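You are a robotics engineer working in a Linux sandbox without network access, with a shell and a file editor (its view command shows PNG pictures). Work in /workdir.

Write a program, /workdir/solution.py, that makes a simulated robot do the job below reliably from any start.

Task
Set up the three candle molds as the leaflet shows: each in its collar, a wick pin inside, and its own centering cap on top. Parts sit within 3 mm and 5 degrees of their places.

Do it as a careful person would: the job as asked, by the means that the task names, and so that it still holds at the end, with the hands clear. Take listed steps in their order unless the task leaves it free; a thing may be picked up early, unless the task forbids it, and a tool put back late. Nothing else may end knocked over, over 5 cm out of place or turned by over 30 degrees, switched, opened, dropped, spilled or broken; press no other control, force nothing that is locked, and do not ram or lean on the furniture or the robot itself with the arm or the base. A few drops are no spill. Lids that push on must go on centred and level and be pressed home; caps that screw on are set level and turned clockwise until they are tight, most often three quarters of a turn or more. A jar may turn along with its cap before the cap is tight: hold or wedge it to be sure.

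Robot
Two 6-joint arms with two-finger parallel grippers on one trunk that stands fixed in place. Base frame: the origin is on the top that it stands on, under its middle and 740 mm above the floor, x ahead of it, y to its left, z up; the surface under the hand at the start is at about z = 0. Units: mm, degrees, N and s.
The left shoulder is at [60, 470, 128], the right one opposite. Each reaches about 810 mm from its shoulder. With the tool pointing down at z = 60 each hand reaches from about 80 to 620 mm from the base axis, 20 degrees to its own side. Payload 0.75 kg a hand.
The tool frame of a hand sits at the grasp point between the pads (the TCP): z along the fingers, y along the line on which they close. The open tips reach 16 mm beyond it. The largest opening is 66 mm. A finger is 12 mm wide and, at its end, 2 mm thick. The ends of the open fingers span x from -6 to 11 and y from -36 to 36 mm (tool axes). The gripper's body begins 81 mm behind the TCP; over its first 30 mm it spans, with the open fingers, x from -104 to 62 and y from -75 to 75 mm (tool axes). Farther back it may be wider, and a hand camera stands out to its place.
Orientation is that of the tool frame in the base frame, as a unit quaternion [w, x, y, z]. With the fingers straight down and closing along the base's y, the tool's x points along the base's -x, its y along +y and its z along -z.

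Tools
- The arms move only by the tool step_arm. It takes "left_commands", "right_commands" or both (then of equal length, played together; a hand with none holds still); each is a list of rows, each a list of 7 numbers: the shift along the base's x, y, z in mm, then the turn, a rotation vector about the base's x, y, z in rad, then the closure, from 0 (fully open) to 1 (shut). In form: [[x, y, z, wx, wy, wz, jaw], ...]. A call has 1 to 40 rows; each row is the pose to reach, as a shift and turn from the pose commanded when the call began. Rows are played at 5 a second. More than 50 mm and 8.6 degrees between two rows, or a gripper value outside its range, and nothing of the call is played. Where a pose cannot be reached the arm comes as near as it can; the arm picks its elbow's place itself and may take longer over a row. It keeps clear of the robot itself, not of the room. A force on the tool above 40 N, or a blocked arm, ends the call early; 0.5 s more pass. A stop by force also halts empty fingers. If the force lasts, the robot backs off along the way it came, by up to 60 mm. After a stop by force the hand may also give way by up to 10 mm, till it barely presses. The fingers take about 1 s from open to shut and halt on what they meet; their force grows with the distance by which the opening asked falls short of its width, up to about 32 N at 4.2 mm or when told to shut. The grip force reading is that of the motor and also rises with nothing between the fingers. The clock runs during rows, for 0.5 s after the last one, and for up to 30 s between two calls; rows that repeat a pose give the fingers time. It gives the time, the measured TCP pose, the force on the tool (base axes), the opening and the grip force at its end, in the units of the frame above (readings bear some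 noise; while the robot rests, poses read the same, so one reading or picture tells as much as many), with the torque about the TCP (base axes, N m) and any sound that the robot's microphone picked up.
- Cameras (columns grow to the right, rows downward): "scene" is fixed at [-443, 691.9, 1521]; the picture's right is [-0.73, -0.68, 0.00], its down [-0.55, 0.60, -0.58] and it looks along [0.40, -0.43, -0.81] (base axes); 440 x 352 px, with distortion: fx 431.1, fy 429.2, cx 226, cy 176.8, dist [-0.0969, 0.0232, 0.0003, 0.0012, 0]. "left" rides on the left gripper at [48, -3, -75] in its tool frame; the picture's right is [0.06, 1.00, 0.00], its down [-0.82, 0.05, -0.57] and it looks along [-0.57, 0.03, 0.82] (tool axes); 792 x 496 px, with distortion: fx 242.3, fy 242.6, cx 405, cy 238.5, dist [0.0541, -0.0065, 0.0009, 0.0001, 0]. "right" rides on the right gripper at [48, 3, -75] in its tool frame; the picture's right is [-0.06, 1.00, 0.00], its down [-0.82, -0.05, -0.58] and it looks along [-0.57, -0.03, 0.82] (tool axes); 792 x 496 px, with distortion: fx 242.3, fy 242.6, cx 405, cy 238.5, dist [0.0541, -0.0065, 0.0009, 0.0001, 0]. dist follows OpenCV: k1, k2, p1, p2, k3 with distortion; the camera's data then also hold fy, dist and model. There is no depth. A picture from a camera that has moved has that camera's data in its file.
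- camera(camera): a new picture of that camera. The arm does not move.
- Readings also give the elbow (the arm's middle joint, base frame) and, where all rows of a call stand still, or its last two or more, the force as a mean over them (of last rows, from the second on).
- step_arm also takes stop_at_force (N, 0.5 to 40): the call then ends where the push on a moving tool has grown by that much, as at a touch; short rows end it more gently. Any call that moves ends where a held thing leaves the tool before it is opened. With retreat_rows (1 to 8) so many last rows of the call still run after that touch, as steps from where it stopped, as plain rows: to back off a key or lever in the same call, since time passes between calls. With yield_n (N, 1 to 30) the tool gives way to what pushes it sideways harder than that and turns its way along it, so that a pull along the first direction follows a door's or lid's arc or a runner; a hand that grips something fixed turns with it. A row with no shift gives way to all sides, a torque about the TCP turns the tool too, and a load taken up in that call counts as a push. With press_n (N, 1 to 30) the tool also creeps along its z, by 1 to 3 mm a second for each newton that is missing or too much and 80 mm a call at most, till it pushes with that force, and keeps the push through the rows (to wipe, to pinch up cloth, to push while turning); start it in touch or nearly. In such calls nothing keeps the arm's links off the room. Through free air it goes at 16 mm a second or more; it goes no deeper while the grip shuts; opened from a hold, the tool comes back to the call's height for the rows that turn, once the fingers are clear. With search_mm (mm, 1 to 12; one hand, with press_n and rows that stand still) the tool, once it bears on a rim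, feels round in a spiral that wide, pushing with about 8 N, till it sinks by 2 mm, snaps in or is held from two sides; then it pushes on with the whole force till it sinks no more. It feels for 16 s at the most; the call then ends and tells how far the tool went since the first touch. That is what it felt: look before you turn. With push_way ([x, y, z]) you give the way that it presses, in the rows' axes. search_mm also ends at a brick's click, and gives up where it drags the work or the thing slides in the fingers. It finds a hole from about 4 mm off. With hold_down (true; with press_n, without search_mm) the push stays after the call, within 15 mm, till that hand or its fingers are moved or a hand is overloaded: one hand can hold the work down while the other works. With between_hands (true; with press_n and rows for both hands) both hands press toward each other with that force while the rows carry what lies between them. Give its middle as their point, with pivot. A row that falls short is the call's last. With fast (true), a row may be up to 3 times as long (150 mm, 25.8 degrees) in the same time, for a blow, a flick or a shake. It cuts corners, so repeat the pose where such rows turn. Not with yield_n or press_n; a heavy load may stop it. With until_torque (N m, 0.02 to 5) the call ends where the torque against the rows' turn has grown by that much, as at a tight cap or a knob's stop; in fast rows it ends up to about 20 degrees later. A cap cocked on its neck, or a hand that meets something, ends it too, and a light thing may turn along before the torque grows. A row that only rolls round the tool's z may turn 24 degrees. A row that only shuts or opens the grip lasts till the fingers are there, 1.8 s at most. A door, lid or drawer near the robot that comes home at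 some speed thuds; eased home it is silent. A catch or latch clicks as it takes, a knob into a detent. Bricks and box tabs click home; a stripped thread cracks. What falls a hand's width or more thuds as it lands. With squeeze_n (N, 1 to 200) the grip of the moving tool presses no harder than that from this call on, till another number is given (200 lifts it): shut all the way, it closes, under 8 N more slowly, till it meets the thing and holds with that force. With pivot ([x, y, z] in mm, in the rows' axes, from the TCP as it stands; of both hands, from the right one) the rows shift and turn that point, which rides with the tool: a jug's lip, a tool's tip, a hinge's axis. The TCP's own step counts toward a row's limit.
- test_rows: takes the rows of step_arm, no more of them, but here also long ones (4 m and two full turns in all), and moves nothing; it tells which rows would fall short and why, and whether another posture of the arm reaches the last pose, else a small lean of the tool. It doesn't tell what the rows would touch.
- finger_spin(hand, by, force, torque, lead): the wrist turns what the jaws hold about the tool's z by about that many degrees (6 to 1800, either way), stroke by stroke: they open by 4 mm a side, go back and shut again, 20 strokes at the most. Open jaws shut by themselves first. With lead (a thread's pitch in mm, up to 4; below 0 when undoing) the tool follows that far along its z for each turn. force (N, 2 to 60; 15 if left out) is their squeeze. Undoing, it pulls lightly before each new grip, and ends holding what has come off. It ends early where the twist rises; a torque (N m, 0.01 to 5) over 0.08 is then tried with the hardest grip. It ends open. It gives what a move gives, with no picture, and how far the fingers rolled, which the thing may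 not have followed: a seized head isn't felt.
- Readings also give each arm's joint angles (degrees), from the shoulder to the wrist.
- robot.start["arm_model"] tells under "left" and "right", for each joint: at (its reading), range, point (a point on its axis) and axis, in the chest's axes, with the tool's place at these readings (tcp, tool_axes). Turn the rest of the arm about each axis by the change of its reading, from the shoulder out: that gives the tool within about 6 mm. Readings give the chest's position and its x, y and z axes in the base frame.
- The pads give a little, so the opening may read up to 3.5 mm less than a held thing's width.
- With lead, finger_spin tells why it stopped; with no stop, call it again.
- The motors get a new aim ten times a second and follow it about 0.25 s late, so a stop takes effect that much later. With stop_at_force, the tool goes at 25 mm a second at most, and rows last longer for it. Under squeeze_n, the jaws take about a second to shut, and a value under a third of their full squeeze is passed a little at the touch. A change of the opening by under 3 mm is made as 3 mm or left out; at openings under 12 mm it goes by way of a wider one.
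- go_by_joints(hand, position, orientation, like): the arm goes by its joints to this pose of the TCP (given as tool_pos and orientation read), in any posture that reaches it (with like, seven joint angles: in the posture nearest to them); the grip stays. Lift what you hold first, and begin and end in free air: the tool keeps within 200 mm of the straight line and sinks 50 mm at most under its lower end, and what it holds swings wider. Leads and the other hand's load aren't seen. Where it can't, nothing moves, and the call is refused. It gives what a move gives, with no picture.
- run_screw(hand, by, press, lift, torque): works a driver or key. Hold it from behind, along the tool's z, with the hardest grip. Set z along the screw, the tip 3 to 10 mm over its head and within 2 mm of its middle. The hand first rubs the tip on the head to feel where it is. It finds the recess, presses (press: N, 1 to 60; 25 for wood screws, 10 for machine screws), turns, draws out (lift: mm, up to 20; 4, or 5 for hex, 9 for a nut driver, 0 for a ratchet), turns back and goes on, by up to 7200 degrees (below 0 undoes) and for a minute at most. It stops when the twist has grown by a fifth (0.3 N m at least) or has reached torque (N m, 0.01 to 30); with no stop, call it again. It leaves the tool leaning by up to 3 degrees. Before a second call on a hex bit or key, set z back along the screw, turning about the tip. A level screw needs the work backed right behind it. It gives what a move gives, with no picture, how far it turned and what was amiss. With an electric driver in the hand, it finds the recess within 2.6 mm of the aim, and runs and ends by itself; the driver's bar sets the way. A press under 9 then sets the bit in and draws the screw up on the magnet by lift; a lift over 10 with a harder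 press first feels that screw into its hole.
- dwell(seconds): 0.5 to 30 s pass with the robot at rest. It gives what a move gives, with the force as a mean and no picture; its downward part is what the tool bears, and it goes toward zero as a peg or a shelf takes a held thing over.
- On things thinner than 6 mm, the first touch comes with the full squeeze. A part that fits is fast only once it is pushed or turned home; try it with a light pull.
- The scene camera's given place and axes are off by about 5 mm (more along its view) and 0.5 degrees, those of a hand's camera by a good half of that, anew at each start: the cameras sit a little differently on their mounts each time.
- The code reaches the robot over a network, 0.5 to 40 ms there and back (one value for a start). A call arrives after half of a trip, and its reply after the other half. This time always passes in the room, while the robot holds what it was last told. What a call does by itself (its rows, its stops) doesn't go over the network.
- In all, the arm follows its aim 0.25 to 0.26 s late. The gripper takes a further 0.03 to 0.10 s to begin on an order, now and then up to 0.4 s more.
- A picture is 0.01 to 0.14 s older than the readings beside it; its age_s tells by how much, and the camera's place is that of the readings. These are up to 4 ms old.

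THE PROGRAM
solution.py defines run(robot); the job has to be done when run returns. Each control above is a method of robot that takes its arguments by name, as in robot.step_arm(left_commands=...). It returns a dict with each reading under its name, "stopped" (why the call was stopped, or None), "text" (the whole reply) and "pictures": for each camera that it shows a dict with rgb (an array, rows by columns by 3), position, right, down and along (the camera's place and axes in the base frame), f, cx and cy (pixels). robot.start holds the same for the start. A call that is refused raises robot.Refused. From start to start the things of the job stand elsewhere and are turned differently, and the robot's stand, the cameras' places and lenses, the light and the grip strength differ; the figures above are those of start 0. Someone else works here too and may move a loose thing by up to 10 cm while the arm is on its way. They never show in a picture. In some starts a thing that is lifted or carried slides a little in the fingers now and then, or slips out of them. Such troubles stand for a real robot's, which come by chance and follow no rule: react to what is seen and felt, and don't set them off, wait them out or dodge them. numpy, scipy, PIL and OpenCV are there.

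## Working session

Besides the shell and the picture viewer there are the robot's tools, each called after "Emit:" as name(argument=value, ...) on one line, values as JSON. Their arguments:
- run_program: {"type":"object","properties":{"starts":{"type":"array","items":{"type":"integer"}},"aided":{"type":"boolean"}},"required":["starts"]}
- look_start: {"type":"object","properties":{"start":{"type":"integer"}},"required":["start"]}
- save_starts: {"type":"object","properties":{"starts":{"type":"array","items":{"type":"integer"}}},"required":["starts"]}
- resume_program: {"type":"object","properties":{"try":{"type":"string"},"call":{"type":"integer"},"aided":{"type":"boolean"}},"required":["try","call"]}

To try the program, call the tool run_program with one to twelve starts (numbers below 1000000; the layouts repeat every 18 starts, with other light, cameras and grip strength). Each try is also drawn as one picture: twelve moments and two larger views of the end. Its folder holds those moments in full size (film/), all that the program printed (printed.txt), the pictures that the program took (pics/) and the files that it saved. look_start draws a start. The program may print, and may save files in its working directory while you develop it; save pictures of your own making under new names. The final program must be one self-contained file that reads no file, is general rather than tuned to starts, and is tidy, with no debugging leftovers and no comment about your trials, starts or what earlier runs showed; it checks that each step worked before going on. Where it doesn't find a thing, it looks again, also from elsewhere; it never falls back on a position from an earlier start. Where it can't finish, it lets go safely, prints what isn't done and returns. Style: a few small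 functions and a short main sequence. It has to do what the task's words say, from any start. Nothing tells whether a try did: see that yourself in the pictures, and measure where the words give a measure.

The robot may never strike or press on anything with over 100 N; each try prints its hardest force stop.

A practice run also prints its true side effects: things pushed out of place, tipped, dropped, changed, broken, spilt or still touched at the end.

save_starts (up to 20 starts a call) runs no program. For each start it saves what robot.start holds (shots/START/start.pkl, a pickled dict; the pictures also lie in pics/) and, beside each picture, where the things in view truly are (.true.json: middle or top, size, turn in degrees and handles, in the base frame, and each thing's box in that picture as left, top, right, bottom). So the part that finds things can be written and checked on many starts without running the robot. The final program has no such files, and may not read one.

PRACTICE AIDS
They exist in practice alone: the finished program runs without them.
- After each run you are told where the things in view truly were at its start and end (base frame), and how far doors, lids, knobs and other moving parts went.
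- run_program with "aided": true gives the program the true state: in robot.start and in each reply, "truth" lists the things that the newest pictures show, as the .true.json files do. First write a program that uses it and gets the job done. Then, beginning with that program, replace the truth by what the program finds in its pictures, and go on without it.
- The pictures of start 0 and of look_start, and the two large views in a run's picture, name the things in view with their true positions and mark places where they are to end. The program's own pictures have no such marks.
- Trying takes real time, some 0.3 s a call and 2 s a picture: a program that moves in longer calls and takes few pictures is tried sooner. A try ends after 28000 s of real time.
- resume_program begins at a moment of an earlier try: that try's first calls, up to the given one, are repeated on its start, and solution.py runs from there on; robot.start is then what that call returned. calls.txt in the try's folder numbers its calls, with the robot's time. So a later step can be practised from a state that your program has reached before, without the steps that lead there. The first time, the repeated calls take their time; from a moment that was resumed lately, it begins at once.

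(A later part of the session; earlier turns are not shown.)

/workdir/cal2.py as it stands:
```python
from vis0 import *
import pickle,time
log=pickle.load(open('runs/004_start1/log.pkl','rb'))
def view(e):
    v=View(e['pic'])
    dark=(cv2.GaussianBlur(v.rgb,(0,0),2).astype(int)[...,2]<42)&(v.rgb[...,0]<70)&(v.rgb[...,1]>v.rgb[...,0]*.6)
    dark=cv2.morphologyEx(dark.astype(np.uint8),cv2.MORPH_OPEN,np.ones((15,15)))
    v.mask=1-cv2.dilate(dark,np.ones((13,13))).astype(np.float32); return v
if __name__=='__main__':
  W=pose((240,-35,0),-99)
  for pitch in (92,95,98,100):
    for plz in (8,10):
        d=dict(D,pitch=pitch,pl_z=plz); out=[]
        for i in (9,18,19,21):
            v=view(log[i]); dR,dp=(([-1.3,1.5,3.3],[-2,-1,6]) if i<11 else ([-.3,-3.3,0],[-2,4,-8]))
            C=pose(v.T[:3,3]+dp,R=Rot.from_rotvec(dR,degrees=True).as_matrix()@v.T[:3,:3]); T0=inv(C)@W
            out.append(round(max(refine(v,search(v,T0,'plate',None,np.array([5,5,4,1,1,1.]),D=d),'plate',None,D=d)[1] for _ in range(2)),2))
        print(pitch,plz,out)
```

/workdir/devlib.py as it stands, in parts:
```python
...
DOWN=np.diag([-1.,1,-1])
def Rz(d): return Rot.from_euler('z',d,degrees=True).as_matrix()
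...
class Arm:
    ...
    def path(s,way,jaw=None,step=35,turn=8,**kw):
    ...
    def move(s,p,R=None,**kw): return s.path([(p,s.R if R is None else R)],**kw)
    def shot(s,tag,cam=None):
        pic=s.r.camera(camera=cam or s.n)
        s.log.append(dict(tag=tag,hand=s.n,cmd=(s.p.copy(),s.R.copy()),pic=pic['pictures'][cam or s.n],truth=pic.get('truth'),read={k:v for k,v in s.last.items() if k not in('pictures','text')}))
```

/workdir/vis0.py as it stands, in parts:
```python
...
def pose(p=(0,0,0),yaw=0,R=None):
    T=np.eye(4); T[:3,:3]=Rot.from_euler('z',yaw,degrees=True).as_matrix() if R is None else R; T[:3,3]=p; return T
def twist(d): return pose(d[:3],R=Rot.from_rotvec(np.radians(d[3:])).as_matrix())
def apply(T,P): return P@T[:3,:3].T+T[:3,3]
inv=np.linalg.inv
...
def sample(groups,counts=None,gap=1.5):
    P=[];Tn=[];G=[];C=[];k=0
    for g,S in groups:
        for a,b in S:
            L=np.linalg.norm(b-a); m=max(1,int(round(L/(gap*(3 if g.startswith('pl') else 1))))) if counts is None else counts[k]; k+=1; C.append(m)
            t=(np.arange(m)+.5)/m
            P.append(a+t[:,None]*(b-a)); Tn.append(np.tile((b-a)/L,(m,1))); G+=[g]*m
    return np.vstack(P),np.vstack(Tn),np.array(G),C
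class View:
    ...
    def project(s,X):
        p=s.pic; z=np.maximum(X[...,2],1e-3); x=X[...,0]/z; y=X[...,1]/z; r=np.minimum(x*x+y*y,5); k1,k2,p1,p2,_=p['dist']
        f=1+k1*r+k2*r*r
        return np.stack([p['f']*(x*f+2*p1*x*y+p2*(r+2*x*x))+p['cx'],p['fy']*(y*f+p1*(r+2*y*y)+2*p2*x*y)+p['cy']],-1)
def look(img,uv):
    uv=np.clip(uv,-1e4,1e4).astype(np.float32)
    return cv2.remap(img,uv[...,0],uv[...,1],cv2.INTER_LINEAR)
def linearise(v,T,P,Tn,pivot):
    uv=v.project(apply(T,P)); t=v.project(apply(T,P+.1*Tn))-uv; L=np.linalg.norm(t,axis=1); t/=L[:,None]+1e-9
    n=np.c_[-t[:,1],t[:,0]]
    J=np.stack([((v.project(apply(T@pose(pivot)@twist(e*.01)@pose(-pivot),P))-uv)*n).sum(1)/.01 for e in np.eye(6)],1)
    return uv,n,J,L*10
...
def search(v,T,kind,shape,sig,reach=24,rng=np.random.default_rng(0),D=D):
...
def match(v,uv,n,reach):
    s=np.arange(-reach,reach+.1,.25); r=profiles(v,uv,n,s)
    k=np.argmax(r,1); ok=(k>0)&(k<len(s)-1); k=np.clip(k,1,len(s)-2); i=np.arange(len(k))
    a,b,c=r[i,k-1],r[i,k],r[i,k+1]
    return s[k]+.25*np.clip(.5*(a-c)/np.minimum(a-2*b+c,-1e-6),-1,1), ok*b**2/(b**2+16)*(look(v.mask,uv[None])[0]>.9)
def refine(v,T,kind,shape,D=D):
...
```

View /workdir/tmp/a.png

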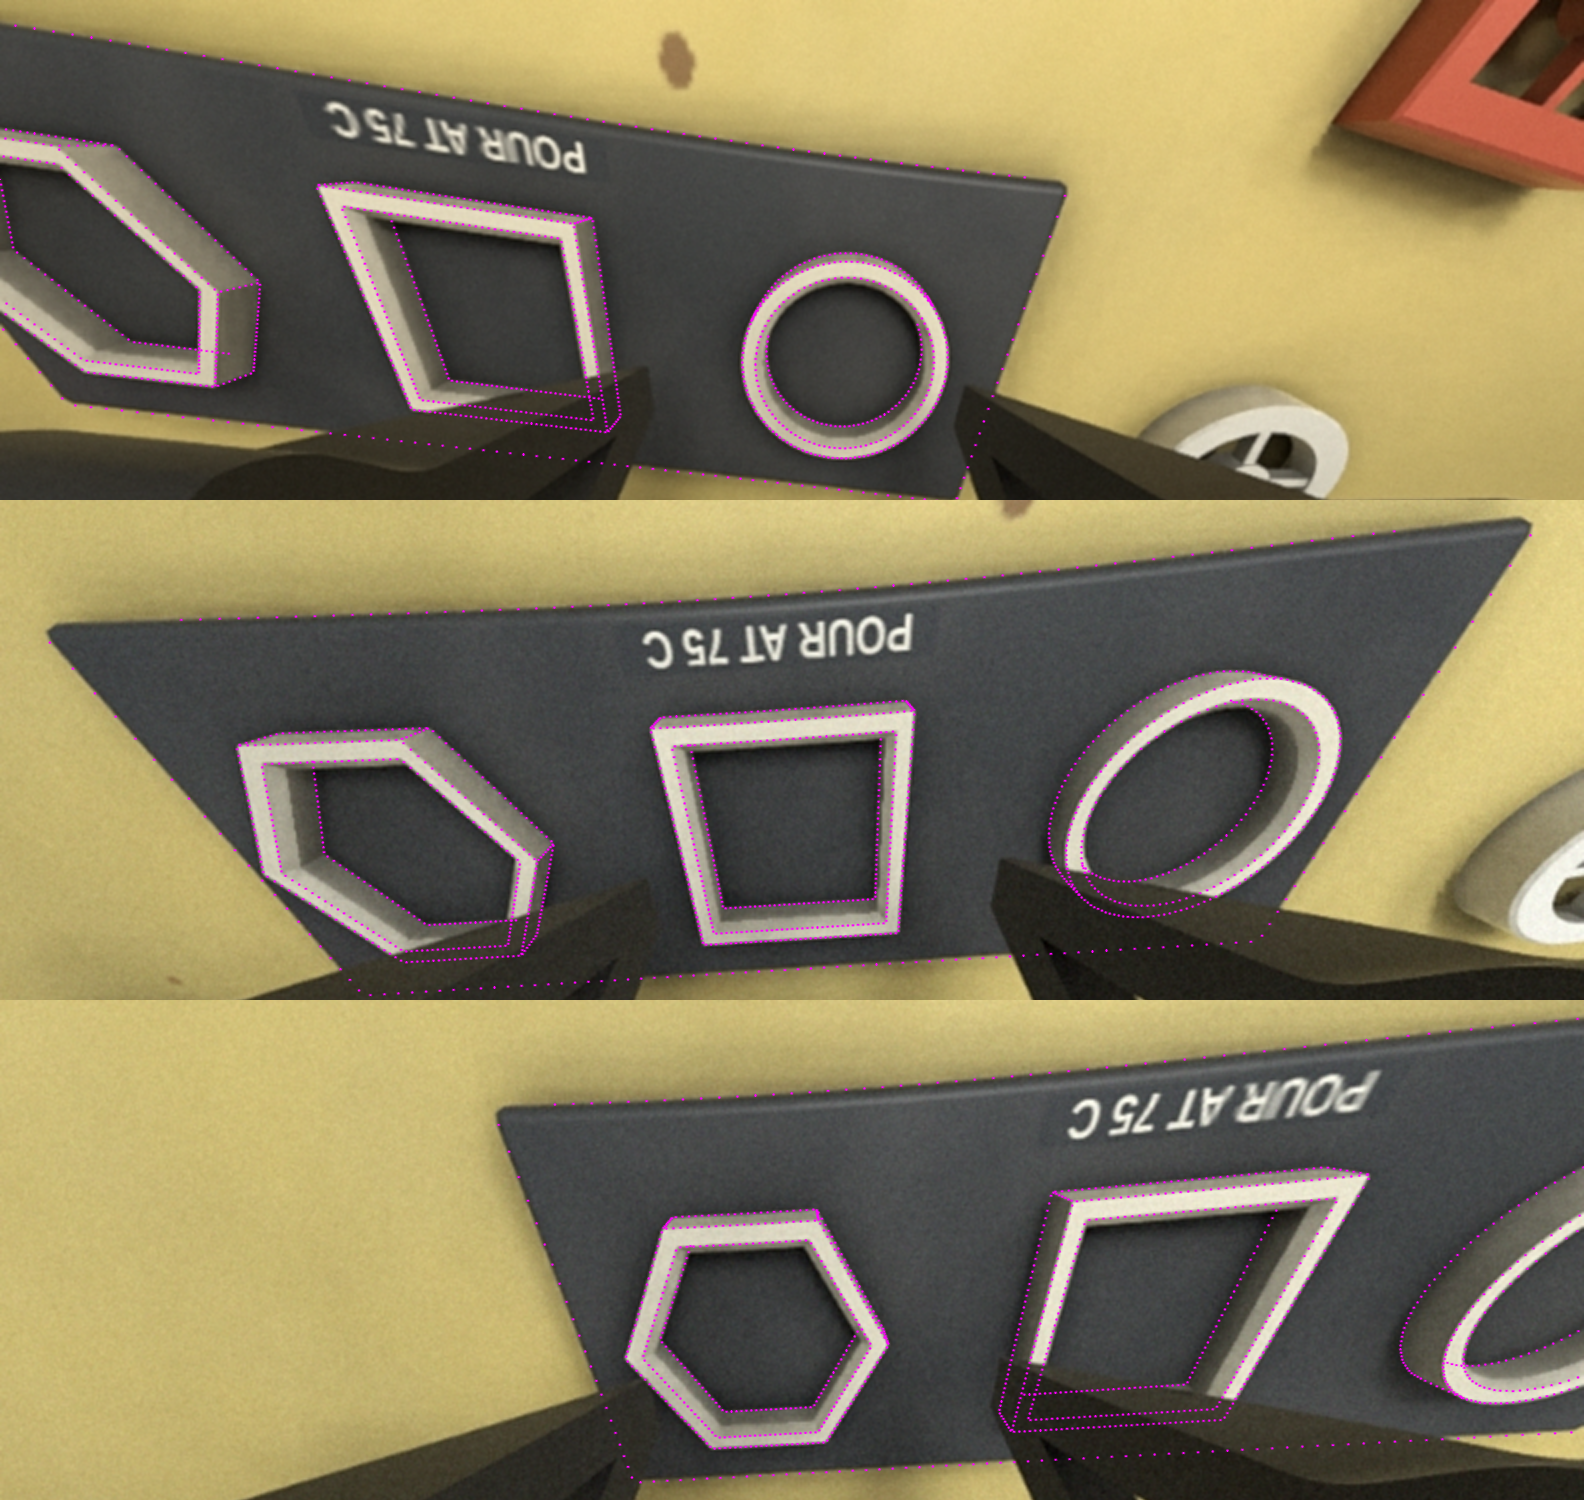

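```bash
cd /workdir
cat > exp2.py <<'EOF'
def run(robot):
    log=[]
    L=Arm(robot,'left',log); R=Arm(robot,'right',log)
    L.move([330,420,200],Rz(0)@DOWN); L.move([330,420,110])
    R.move([330,-480,200],Rz(0)@DOWN); R.move([330,-480,110])
    for A in (L,R):
        for j in (0,0.2,0.4,0.6,0.8,1.0,0):
            A.path([(A.p,A.R)]*6,jaw=j); A.shot('jaw%.1f'%j)
    R.move([330,-480,200])
    P=np.array([226,-126,80.]); R0=Rz(-9)@DOWN
    R.path([(P+[0,0,120],R0),(P,R0)]); R.shot('down')
    for k in range(6):
        for sg in (1,-1):
            d=np.zeros(6); d[k]=sg*(20 if k<3 else 7)
            R.path([(P+d[:3],Rot.from_rotvec(d[3:],degrees=True).as_matrix()@R0)]*3+[(P,R0)]*2,step=10,turn=3)
            R.shot('from%d%+d'%(k,sg))
    for amp in (16,16,10):
        way=[]
        for i,a in enumerate(amp*0.72**np.arange(8)):
            sg=(-1)**i; d=sg*a*np.array([.4,.4,1,.1,.1,.2])
            way+=[(P+d[:3],Rot.from_rotvec(d[3:],degrees=True).as_matrix()@R0)]*2
        R.path(way+[(P,R0)],step=50); R.shot('dither')
    for i in range(3):
        R.last=robot.dwell(seconds=3); R.shot('dwell')
    for i in range(8):
        R.move(P+[0,0,30-i*7.5]); R.shot('z')
    pickle.dump(log,open('log.pkl','wb'))
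EOF
cat devlib.py exp2.py > solution.py
```

```text
(no output)
```

Emit:
run_program(starts=[1])

```text
start 1: the program ran to its end; ended at 95 s after 87 calls; force stops 0; side effects: none; picture: runs/005_start1/film.png
truly, at the start (base frame, mm): pouring plate middle [240.0, -35.0, 11.0], turned -99.0 degrees; round mold middle [433.0, -184.0, 33.0], turned -48.0 degrees; wick pin middle [410.0, -3.0, 51.0], turned -151.0 degrees; round centering cap middle [301.0, 190.0, 8.0], turned -90.0 degrees; square mold middle [286.0, -274.0, 33.0], turned -5.0 degrees; wick pin middle [113.0, 351.0, 51.0], turned -124.0 degrees; square centering cap middle [190.0, 214.0, 8.0], turned -108.0 degrees; hexagon mold middle [397.0, -91.0, 33.0], turned 144.0 degrees; wick pin middle [119.0, 85.0, 51.0], turned 92.0 degrees; hexagon centering cap middle [424.0, 162.0, 8.0], turned -9.0 degrees; leaflet middle [620.0, -107.0, 133.0], turned -100.0 degrees
truly, at the end (base frame, mm): pouring plate middle [240.0, -35.0, 11.0], turned -99.0 degrees; round mold middle [433.0, -184.0, 33.0], turned -48.0 degrees; wick pin middle [410.0, -3.0, 51.0], turned -151.0 degrees; round centering cap middle [301.0, 190.0, 8.0], turned -90.0 degrees; square mold middle [286.0, -274.0, 33.0], turned -5.0 degrees; wick pin middle [113.0, 351.0, 51.0], turned -124.0 degrees; square centering cap middle [190.0, 214.0, 8.0], turned -108.0 degrees; hexagon mold middle [397.0, -91.0, 33.0], turned 144.0 degrees; wick pin middle [119.0, 85.0, 51.0], turned 92.0 degrees; hexagon centering cap middle [424.0, 162.0, 8.0], turned -9.0 degrees; leaflet middle [620.0, -107.0, 133.0], turned -100.0 degrees
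```

```bash
cd /workdir; cat > cal4.py <<'EOF'
from cal2 import *
log=pickle.load(open('runs/005_start1/log.pkl','rb'))
d=dict(D,pitch=100,pl_z=9.9,col_o=58.3,col_i=50.8,col_b=47.1,pl_x=149.3,pl_y=49.4)
W=pose((240,-35,0),-99)
np.set_printoptions(suppress=True,linewidth=200)
for e in log[14:]:
    v=view(e); r=e['read']
    C=pose(v.T[:3,3]+[-3,4,-8],R=Rot.from_rotvec([.2,-3.5,0],degrees=True).as_matrix()@v.T[:3,:3]); T0=inv(C)@W
    T,q=max((refine(v,search(v,T0,'plate',None,np.array([3,3,3,.6,.6,1.]),D=d),'plate',None,D=d) for _ in range(2)),key=lambda a:a[1])
    C=W@inv(T); o=r['right_orientation']; H=pose(r['right_tool_pos'],R=Rot.from_quat(o[1:]+o[:1]).as_matrix())
    H2=C@inv(v.T)@H
    print('%-8s'%e['tag'],round(q,2),'read-cmd',np.round(H[:3,3]-e['cmd'][0],1),np.round(Rot.from_matrix(H[:3,:3]@e['cmd'][1].T).as_rotvec(degrees=True),1),' true-read',np.round(H2[:3,3]-H[:3,3],1),np.round(Rot.from_matrix(H2[:3,:3]@H[:3,:3].T).as_rotvec(degrees=True),2),r['right_joint angles'],r['right_wrist_force'])
ims=[]
for e in log[:14]:
    print(e['tag'],e['read'][e['hand']+'_width'],end='; ')
    ims.append(np.clip((e['pic']['rgb'][::-1,::-1,::-1]/255.)**.6*255,0,255).astype(np.uint8))
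cv2.imwrite('tmp/a.png',np.vstack([np.hstack([ims[j] for j in r]) for r in [(0,7),(2,9),(5,12)]]))
EOF
python3 cal4.py
```

```text
down     0.54 read-cmd [-0.7 -0.8  7.7] [ 0.6 -0.9  0.2]  true-read [ 1.4  4.3 -4.5] [ 0.14 -3.74  0.11] [64.5, 9.1, 0.0, 106.0, -0.5, 64.0, 73.5] [0.3, -0.2, 1.6]
from0+1  0.47 read-cmd [-0.5 -2.3 -2.6] [-0.7 -0.2  0.1]  true-read [ 1.6  3.9 -5.6] [ 0.12 -3.79  0.21] [64.4, 10.6, 0.0, 106.1, -0.5, 63.9, 73.5] [1.8, 4.3, 0.9]
from0-1  0.5 read-cmd [-3.  -4.6 -1. ] [-0.5 -0.4  0.2]  true-read [ 1.6  4.1 -5.6] [ 0.15 -3.73  0.19] [64.6, 9.8, 0.0, 107.0, -0.6, 63.5, 73.7] [-1.6, -2.1, -2.5]
from1+1  0.45 read-cmd [-2.8 -0.8 -7. ] [-1.2 -0.   0.1]  true-read [ 1.7  4.1 -5.6] [ 0.14 -3.73  0.24] [64.8, 11.3, 0.0, 106.0, -0.6, 63.8, 73.9] [1.9, 5.2, -0.4]
from1-1  0.53 read-cmd [-0.9 -4.3  3.6] [ 0.1 -0.6  0.1]  true-read [ 1.6  4.  -5.6] [ 0.15 -3.75  0.17] [64.3, 9.2, 0.0, 106.8, -0.6, 63.7, 73.5] [-3.3, -4.5, -0.3]
from2+1  0.54 read-cmd [ 0.4 -1.4  6.8] [ 0.5 -0.8  0.1]  true-read [ 1.5  4.3 -5.4] [ 0.17 -3.72  0.13] [64.4, 9.3, 0.0, 106.0, -0.6, 63.9, 73.5] [0.3, -0.1, 1.8]
from2-1  0.46 read-cmd [-2.3 -5.2 -8.3] [-1.5  0.1  0.1]  true-read [ 2.   3.8 -6. ] [ 0.12 -3.83  0.26] [64.5, 11.0, 0.0, 106.8, -0.6, 63.7, 73.7] [-0.1, -0.4, -2.4]
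from3+1  0.53 read-cmd [-1.  -3.9  3.5] [ 0.4 -0.6 -0.2]  true-read [ 1.7  4.  -5.5] [ 0.13 -3.76  0.17] [64.4, 9.1, 0.0, 107.0, -0.5, 63.4, 73.8] [-1.5, -4.5, -0.7]
from3-1  0.46 read-cmd [-0.9 -1.1 -6.2] [-1.4 -0.2  0.1]  true-read [ 1.8  4.1 -5.7] [ 0.14 -3.85  0.23] [64.7, 11.3, 0.0, 105.8, -0.8, 64.0, 74.0] [2.6, 5.8, -0.4]
from4+1  0.45 read-cmd [-0.1 -2.3 -6. ] [-1.4  0.1  0.1]  true-read [ 1.7  4.1 -5.8] [ 0.13 -3.86  0.23] [64.4, 11.3, 0.0, 105.8, -0.5, 64.2, 73.4] [2.0, 4.3, -1.2]
from4-1  0.5 read-cmd [-2.8 -3.8  1.4] [-0.4 -0.4 -0.1]  true-read [ 1.7  3.9 -5.7] [ 0.18 -3.71  0.2 ] [64.7, 9.6, 0.0, 106.6, -0.6, 63.9, 73.9] [-2.7, -3.0, -0.6]
from5+1  0.51 read-cmd [-2.4 -3.2  1.9] [-0.3 -0.4  0.2]  true-read [ 1.8  4.3 -5.5] [ 0.16 -3.74  0.18] [64.7, 9.7, 0.0, 106.5, -0.6, 63.9, 73.6] [-1.0, -3.3, -1.0]
from5-1  0.51 read-cmd [-1.9 -2.3  1.8] [-0.  -0.6  0.1]  true-read [ 1.7  4.2 -5.6] [ 0.13 -3.71  0.17] [64.7, 9.7, 0.0, 106.4, -0.6, 63.7, 73.8] [-0.4, -0.2, 0.9]
dither   0.52 read-cmd [-0.1 -1.8  3.3] [-0.  -0.6 -0.1]  true-read [ 1.7  4.2 -5.6] [ 0.13 -3.72  0.16] [64.4, 9.7, 0.0, 106.1, -0.6, 64.0, 73.7] [-0.6, -1.7, -0.5]
dither   0.51 read-cmd [-0.5 -2.2  1.9] [-0.1 -0.7  0.1]  true-read [ 1.7  4.2 -5.4] [ 0.15 -3.74  0.18] [64.5, 9.7, 0.0, 106.4, -0.7, 63.6, 73.8] [-0.2, -0.1, -0.4]
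dither   0.52 read-cmd [-1.6 -2.1  2.2] [-0.2 -0.4  0.1]  true-read [ 1.8  3.9 -5.8] [ 0.15 -3.81  0.17] [64.6, 9.8, 0.0, 106.2, -0.5, 64.0, 73.7] [-0.5, -1.0, 0.0]
dwell    0.51 read-cmd [-1.4 -2.1  2.3] [-0.2 -0.4  0.1]  true-read [ 1.7  3.9 -5.8] [ 0.15 -3.82  0.17] [64.5, 9.8, 0.0, 106.2, -0.5, 64.0, 73.7] [-0.1, 0.0, 0.0]
dwell    0.51 read-cmd [-1.2 -2.1  2.3] [-0.2 -0.4  0.1]  true-read [ 1.7  3.9 -5.8] [ 0.15 -3.78  0.17] [64.5, 9.8, 0.0, 106.2, -0.5, 64.0, 73.7] [0.5, -0.7, -0.3]
dwell    0.51 read-cmd [-1.1 -2.1  2.3] [-0.2 -0.4  0.1]  true-read [ 1.7  3.9 -5.7] [ 0.13 -3.78  0.17] [64.5, 9.8, 0.0, 106.2, -0.5, 64.0, 73.7] [-0.7, -0.7, -0.2]
z        0.57 read-cmd [-1.3 -3.1 -9.7] [-1.6  0.1 -0.1]  true-read [ 1.8  4.1 -6.8] [ 0.06 -3.97  0.02] [64.5, 9.2, 0.0, 103.3, -0.5, 69.1, 73.7] [0.2, 0.7, -1.9]
z        0.57 read-cmd [-0.3 -0.7 -2. ] [-0.9 -0.2 -0.1]  true-read [ 1.7  4.2 -5.4] [ 0.06 -3.86  0.01] [64.5, 9.2, 0.0, 103.3, -0.5, 68.3, 73.7] [1.3, 4.2, 0.3]
z        0.56 read-cmd [-0.3 -0.8  1.1] [-0.5 -0.3 -0.1]  true-read [ 1.4  4.2 -5.3] [ 0.05 -3.76  0.03] [64.5, 9.2, 0.0, 104.2, -0.5, 66.9, 73.7] [1.4, 2.8, 0.5]
z        0.55 read-cmd [-0.3 -1.   4.5] [-0.  -0.6  0.1]  true-read [ 1.8  4.3 -5.4] [ 0.12 -3.77  0.07] [64.5, 9.2, 0.0, 105.0, -0.5, 65.5, 73.7] [1.8, 1.0, 1.2]
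z        0.54 read-cmd [-0.2 -0.1  8.5] [ 0.5 -0.7  0.1]  true-read [ 1.4  4.2 -5.3] [ 0.13 -3.76  0.09] [64.5, 9.2, 0.0, 105.7, -0.5, 64.3, 73.7] [0.0, 1.4, 1.3]
z        0.51 read-cmd [0.  0.1 8.2] [ 0.6 -0.7  0.1]  true-read [ 1.6  4.2 -5.2] [ 0.15 -3.71  0.17] [64.5, 9.9, 0.0, 106.4, -0.5, 62.8, 73.7] [-0.4, 1.2, 1.3]
z        0.47 read-cmd [-0.1 -0.4  8.6] [ 0.5 -0.7  0.1]  true-read [ 1.6  4.2 -5.1] [ 0.19 -3.7   0.24] [64.5, 10.5, 0.0, 107.2, -0.5, 61.6, 73.7] [-0.1, 0.2, 1.9]
z        0.46 read-cmd [-0.2 -0.5  8.5] [ 0.5 -0.7  0.1]  true-read [ 1.7  4.1 -5.4] [ 0.21 -3.63  0.3 ] [64.5, 11.1, 0.0, 107.9, -0.5, 60.3, 73.7] [0.0, -0.3, 1.5]
jaw0.0 66.0; jaw0.2 53.0; jaw0.4 40.0; jaw0.6 26.0; jaw0.8 13.0; jaw1.0 0.0; jaw0.0 66.0; jaw0.0 66.0; jaw0.2 53.0; jaw0.4 40.0; jaw0.6 26.0; jaw0.8 13.0; jaw1.0 0.0; jaw0.0 66.0; 
```

View /workdir/tmp/a.png

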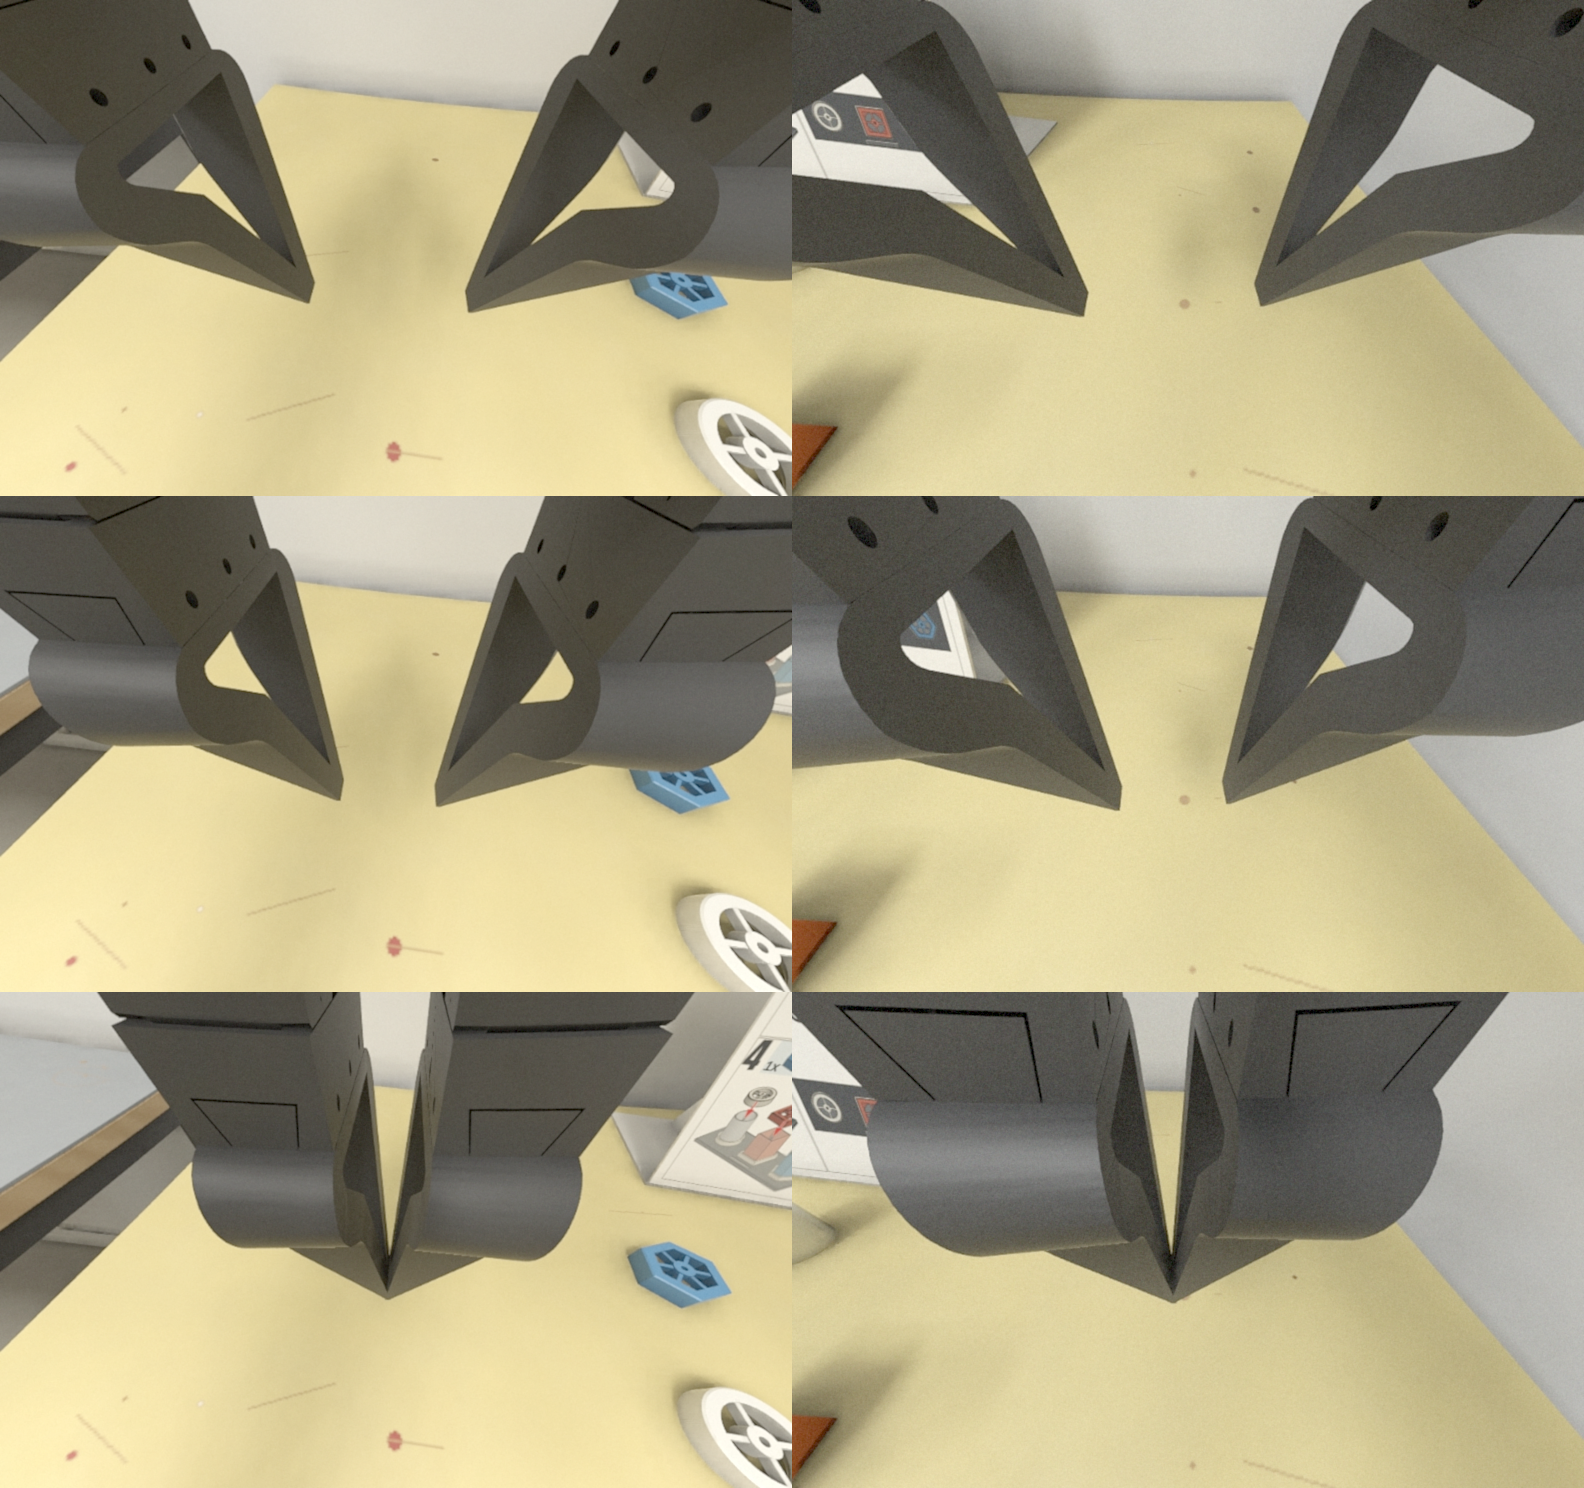

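```bash
cd /workdir
cat > cal5.py <<'EOF'
from vis0 import *
import pickle
from scipy.optimize import least_squares
log=pickle.load(open('runs/005_start1/log.pkl','rb'))
np.set_printoptions(suppress=True,linewidth=200,precision=1)
def camtool(e):
    r=e['read'];h=e['hand']; o=r[h+'_orientation']; H=pose(r[h+'_tool_pos'],R=Rot.from_quat(o[1:]+o[:1]).as_matrix())
    return inv(H)@View(e['pic']).T
if __name__=='__main__':
  with np.printoptions(precision=4): print(camtool(log[0]),camtool(log[7]))
  # points in the turned left picture: opening 66 then 40, image-left finger and image-right finger
  pts={'tipnear':[(310,303),(341,304),(469,312),(437,310)],'tipfar':[(314,283),(343,285),(466,291),(435,289)],
     'fartop':[(238,62),(290,62),(565,68),(511,67)],'outer':[None,(190,250),None,(585,267)],'hole1':[(98,97),(192,103),(701,112),(593,113)],
     'cylin':[(76,180),(176,185),(718,196),(600,194)],'cylout':[None,(29,170),None,(776,195)],'cyllow':[(150,243),(235,246),(630,257),(545,261)],'cylowout':[None,(110,249),None,(690,275)]}
  v=View(log[0]['pic']); C=camtool(log[0])
  def res(x):
    Ci=inv(pose(x[:3])@C); out=[]
    P=x[3:].reshape(-1,3)
    for p,(k,o) in zip(P,pts.items()):
        for uv,w,s in zip(o,(33,20,33,20),(1,1,-1,-1)):
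            if uv: out+=list(v.project(apply(Ci,np.array([p[0],s*(w+p[1]),p[2]])))-[791-uv[0],495-uv[1]])
    return np.r_[out,(P[0,2]-16)*10,(P[0,0]+P[1,0])*10]
  s=least_squares(res,np.r_[0,0,0,np.tile([0,5,-10.],len(pts))]); print(s.x[:3],np.abs(s.fun).max())
  for p,k in zip(s.x[3:].reshape(-1,3),pts): print(k,p)
EOF
python3 cal5.py
```

```text
[[  0.0606  -0.8165  -0.5741  47.9447]
 [  0.9982   0.0504   0.0336  -2.8063]
 [  0.0015  -0.5751   0.8181 -75.755 ]
 [  0.       0.       0.       1.    ]] [[ -0.0599  -0.8166  -0.5741  47.351 ]
 [  0.9982  -0.0488  -0.0347   2.7483]
 [  0.0004  -0.5751   0.8181 -74.9617]
 [  0.       0.       0.       1.    ]]
[-1.7  0.9 -5.5] 6.529098010185891
tipnear [ 4.3  0.7 16. ]
tipfar [-4.3  0.3 13.9]
fartop [-31.    8.5 -56.5]
outer [ 24.4  10.6 -49.5]
hole1 [  9.4   7.7 -64.4]
cylin [ 20.4   7.6 -59.5]
cylout [ 19.7  26.8 -59.7]
cyllow [ 22.2   5.8 -48.3]
cylowout [  4.7  64.1 -19.6]
```

```bash
cd /workdir; cat > cal6.py <<'EOF'
from cal5 import *
import vis0
X=np.array([[4.3,.5,16],[-4.3,.3,14.5],[-28,7.6,-48],[18,7.5,-30],[4.5,1.5,15.6]])
def seg(X,w):
    out=[]
    for s in (1,-1):
        Q=(X+[0,w/2,0])*[1,s,1]
        out+=[('tip',Q[[0,1]][None]),('far',Q[[1,2]][None]),('out',Q[[4,3]][None])]
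    return out
items=[]
for e in log[:14]:
    if e['read'][e['hand']+'_width']>10: items.append([View(e['pic']),e['hand']+'1',e['read'][e['hand']+'_width'],e['hand']])
mount={}
for s in range(18):
    d=pickle.load(open(f'shots/{s}/start.pkl','rb'))
    for h in('left','right'):
        items.append([View(d['pictures'][h]),h+str(s),66,h])
        m=d['arm_model'][h]; mount.setdefault(h,[]).append(inv(pose(d[h+'_tool_pos'],R=np.array(m['tool_axes']).T))@items[-1][0].T)
for h in mount:
    print(h,np.std(mount[h],0).max(0)); mount[h]=np.mean(mount[h],0)
    with np.printoptions(precision=4): print(mount[h])
off={it[1]:np.zeros(6) for it in items}; names=list(off)
sig=np.array([2.5,2.5,4,.3,.3,.3])
def TT(it): return twist(off[it[1]])@inv(mount[it[3]])
rng=np.random.default_rng(0)
done=set()
for it in items:
    if it[1] in done: continue
    done.add(it[1]); v=it[0]; P,Tn,G,C=sample(seg(X,it[2]),gap=.8); best=(-1,)
    t=np.stack(np.meshgrid(np.arange(-7,7.1,.5),np.arange(-7,7.1,.5),np.arange(-12,12.1,1)),-1).reshape(-1,3)
    Q=apply(TT(it),P[::2]); uv=v.project(Q); tt=v.project(apply(TT(it),P[::2]+.1*Tn[::2]))-uv; tt/=np.linalg.norm(tt,axis=1)[:,None]; n=np.c_[-tt[:,1],tt[:,0]]
    q=v.project(Q[None]+t[:,None]); g=cv2.GaussianBlur(v.rgb[...,1].astype(np.float32),(0,0),1.5)
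    r=np.abs(look(g,q+2*n)-look(g,q-2*n)); sc=(r/(r+30)).sum(1); off[it[1]][:3]=t[sc.argmax()]
X0=X.copy()
for reach in (6,5,4,3,2,2,1.5):
    rows=[];K=X.size
    for it in items:
        v=it[0];T=TT(it); P,Tn,G,C=sample(seg(X,it[2]),gap=1); uv,n,J,L=linearise(v,np.eye(4),apply(T,P),Tn@T[:3,:3].T,np.zeros(3)); e,w=match(v,uv,n,reach)
        A=np.zeros((len(P),K+6*len(names))); k=names.index(it[1]); A[:,K+6*k:K+6*k+6]=J
        for j in range(K):
            X2=X.copy(); X2.flat[j]+=1e-4; A[:,j]=((v.project(apply(T,sample(seg(X2,it[2]),C)[0]))-uv)*n).sum(1)/1e-4
        rows.append((A,e,w,G))
    A,e,w,G=[np.concatenate(x) for x in zip(*rows)]; x=np.zeros(A.shape[1])
    pw=np.r_[np.full(K,.1),np.tile(1/sig**2,len(names))]*3; cur=np.r_[(X-X0).ravel(),np.concatenate([off[n] for n in names])]
    for _ in range(5):
        Wt=w/(1+((e-A@x)/.8)**2); x=np.linalg.solve((A.T*Wt)@A+np.diag(pw),(A.T*Wt)@e-pw*cur)
    X+=x[:K].reshape(-1,3)
    for k,n in enumerate(names): off[n]+=x[K+6*k:K+6*k+6]
    print({str(g):(round(float(Wt[G==g].mean()),2),round(float(np.sqrt((Wt*e*e)[G==g].sum()/Wt[G==g].sum())),2)) for g in np.unique(G)})
with np.printoptions(precision=2): print(X); O=np.array(list(off.values())); print(O.mean(0),O.std(0),np.abs(O).max(0)); print(off['left1'],off['right1'])
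ims=[]
for it in (items[0],items[7],items[4],items[20]):
    v=it[0]; im=np.clip((v.rgb[:,:,::-1]/255.)**.6*255,0,255).astype(np.uint8).copy()
    for u in v.project(apply(TT(it),sample(seg(X,it[2]),gap=1.5)[0])): cv2.circle(im,tuple(np.rint(u*16).astype(int)),10,(255,0,255),-1,cv2.LINE_AA,4)
    ims.append(im[150:,150:650])
cv2.imwrite('tmp/a.png',cv2.resize(np.vstack([np.hstack(ims[:2]),np.hstack(ims[2:])]),None,fx=1.4,fy=1.4))
EOF
python3 cal6.py
```

```text
left [0.  0.  0.  0.3]
[[  0.0597  -0.8166  -0.574   47.6302]
 [  0.9982   0.0489   0.0342  -2.9521]
 [  0.0002  -0.575    0.8181 -75.8474]
 [  0.       0.       0.       1.    ]]
right [0.  0.  0.  0.3]
[[ -0.0598  -0.8167  -0.5739  47.639 ]
 [  0.9982  -0.0489  -0.0345   2.9014]
 [  0.0002  -0.575    0.8182 -74.9378]
 [  0.       0.       0.       1.    ]]
{'far': (0.91, 1.02), 'out': (0.89, 1.17), 'tip': (0.89, 1.94)}
{'far': (0.92, 0.24), 'out': (0.91, 0.67), 'tip': (0.92, 0.35)}
{'far': (0.92, 0.2), 'out': (0.92, 0.25), 'tip': (0.92, 0.22)}
{'far': (0.92, 0.2), 'out': (0.92, 0.21), 'tip': (0.92, 0.21)}
{'far': (0.93, 0.19), 'out': (0.92, 0.21), 'tip': (0.92, 0.21)}
{'far': (0.93, 0.19), 'out': (0.92, 0.21), 'tip': (0.92, 0.21)}
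{'far': (0.93, 0.19), 'out': (0.92, 0.21), 'tip': (0.92, 0.21)}
[[  4.31  -0.04  16.53]
 [ -1.73  -0.03  16.62]
 [-25.66   6.64 -48.95]
 [ 16.54  19.78 -25.13]
 [  8.01   2.21  16.62]]
[-0.25 -0.18  0.09  0.01 -0.03 -0.04] [1.7  1.42 2.67 0.11 0.2  0.15] [4.6  3.51 6.13 0.23 0.47 0.4 ]
[-0.23 -0.58  2.83 -0.18 -0.47 -0.07] [ 1.75  0.07 -6.13  0.09  0.32  0.1 ]
```

View /workdir/tmp/a.png

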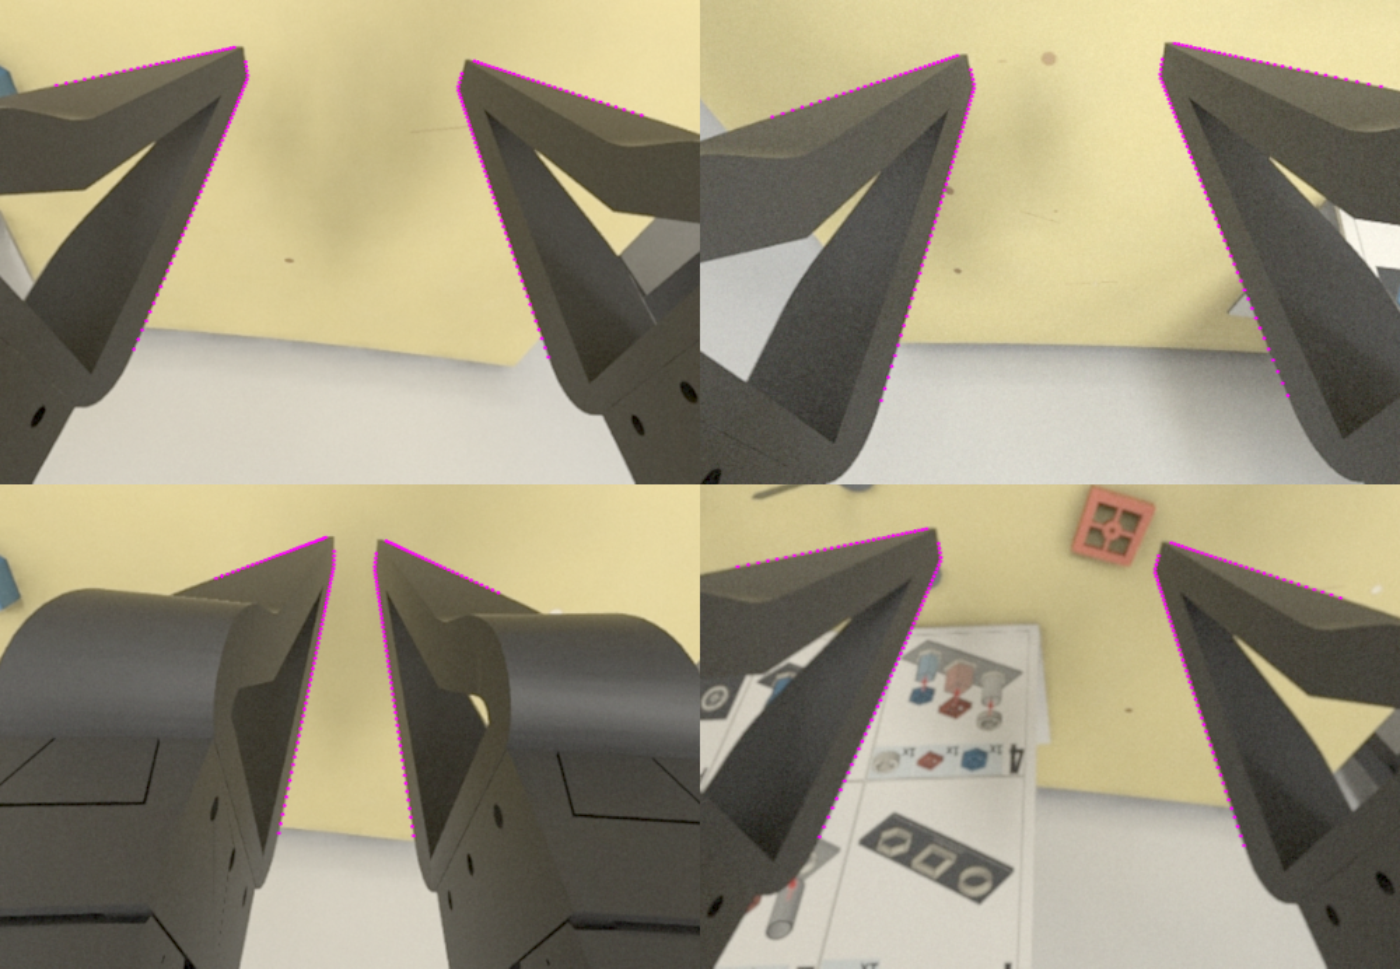

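```bash
cd /workdir
cat > lay.py <<'EOF'
import json,numpy as np
def layout(s):
    T={}
    for c in ['scene','left','right']:
        for t in json.load(open(f'/workdir/shots/{s%18}/pics/000_{c}.true.json'))['things']: T[(t['name'],tuple(t['centre']))]=t
    return list(T.values())
EOF
cat > reach.py <<'EOF'
from lay import *
def best(xy,z,side,tilt,yaws):
    S=np.array([60,470*side,128]); b=1e9
    for y in yaws:
        u=np.array([np.cos(np.radians(y)),np.sin(np.radians(y)),0]); t=np.radians(tilt)
        W=np.r_[xy,z]-200*(u*np.sin(t)-np.array([0,0,np.cos(t)])); b=min(b,np.linalg.norm(W-S))
    return b
for s in range(18):
    L=layout(s); pl=[t for t in L if 'plate' in t['name']][0]; a=np.radians(pl['yaw']); out=[]
    col={k:np.array(pl['centre'][:2])+x*np.array([np.cos(a),np.sin(a)]) for k,x in (('round',-100),('square',0),('hexagon',100))}
    def need(t,shape,zp,zq,per):
        for tilt in (0,10,20,30):
            for side in (1,-1):
                if max(best(t['centre'][:2],zp,side,tilt,t['yaw']+np.arange(0,360,per)),best(col[shape],zq,side,tilt,pl['yaw']+np.arange(0,360,per)))<590: return '%d%s'%(tilt,'LR'[side<0])
        return 'RELAY'
    for t in L:
        sh=t['name'].split()[0]; per={'round':10,'square':90,'hexagon':60}.get(sh)
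        if 'mold' in t['name']: out.append('m'+sh[0]+':'+need(t,sh,110,130,per))
        if 'cap' in t['name']: out.append('c'+sh[0]+':'+need(t,sh,70,145,per))
        if 'pin' in t['name']: out.append('p:'+'/'.join(need(t,k,140,190,10) for k in col))
    print(s,' '.join(sorted(out)))
EOF
python3 reach.py
```

```text
0 ch:0L cr:30L cs:10L mh:0R mr:0R ms:0R p:0R/0R/10R p:0R/0R/10R p:RELAY/20L/0L
1 ch:30L cr:0L cs:0L mh:0R mr:10R ms:0R p:0L/10L/10R p:0L/10L/30L p:20L/10R/10R
2 ch:10L cr:0L cs:0L mh:0R mr:RELAY ms:10R p:0L/0L/20L p:0L/0L/20L p:30L/20R/0R
3 ch:0L cr:10L cs:0L mh:RELAY mr:0R ms:20R p:0R/0L/0L p:10L/0L/0L p:10L/10L/10L
4 ch:10L cr:0L cs:0L mh:0R mr:10R ms:0R p:0L/0L/20L p:0L/0L/20L p:0L/0L/20L
5 ch:0L cr:0L cs:0L mh:30R mr:0R ms:0R p:0L/0L/0L p:0L/0L/0L p:10R/10R/30L
6 ch:20L cr:0L cs:0L mh:0R mr:10R ms:0R p:0L/0L/20L p:0L/0L/20L p:20R/0R/0R
7 ch:0L cr:0L cs:0L mh:0R mr:30R ms:0R p:0L/0L/0L p:0L/0L/0L p:0L/0L/0L
8 ch:RELAY cr:0L cs:20L mh:0R mr:0L ms:0R p:0L/0R/0R p:10L/20L/RELAY p:10R/0R/0R
9 ch:20R cr:0R cs:0R mh:0L mr:20L ms:0L p:0R/0L/0L p:0R/0R/20R p:30L/0L/0L
10 ch:0L cr:0R cs:0L mh:30R mr:0R ms:10R p:0L/0L/0L p:0R/10R/RELAY p:0R/10R/RELAY
11 ch:20R cr:20R cs:30L mh:0R mr:0R ms:0R p:0R/0R/0R p:0R/0R/0R p:30L/30L/RELAY
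12 ch:0L cr:0L cs:0L mh:0R mr:20L ms:10L p:0L/0L/0L p:0L/0L/0L p:30R/10R/0R
13 ch:RELAY cr:0L cs:10L mh:0R mr:10R ms:0R p:0L/10L/10R p:0L/10L/RELAY p:20R/0R/0R
14 ch:0L cr:RELAY cs:10L mh:0R mr:0R ms:0R p:0R/0R/10R p:0R/0R/10R p:RELAY/20L/10L
15 ch:0L cr:0L cs:0L mh:0R mr:30R ms:10R p:0L/0L/10L p:0L/0L/10L p:RELAY/20R/0R
16 ch:0L cr:0L cs:0L mh:RELAY mr:0R ms:20R p:0L/0L/0L p:0L/0L/0L p:0R/30R/RELAY
17 ch:RELAY cr:0L cs:20L mh:0R mr:0R ms:0R p:0L/20L/RELAY p:0R/0R/0R
```

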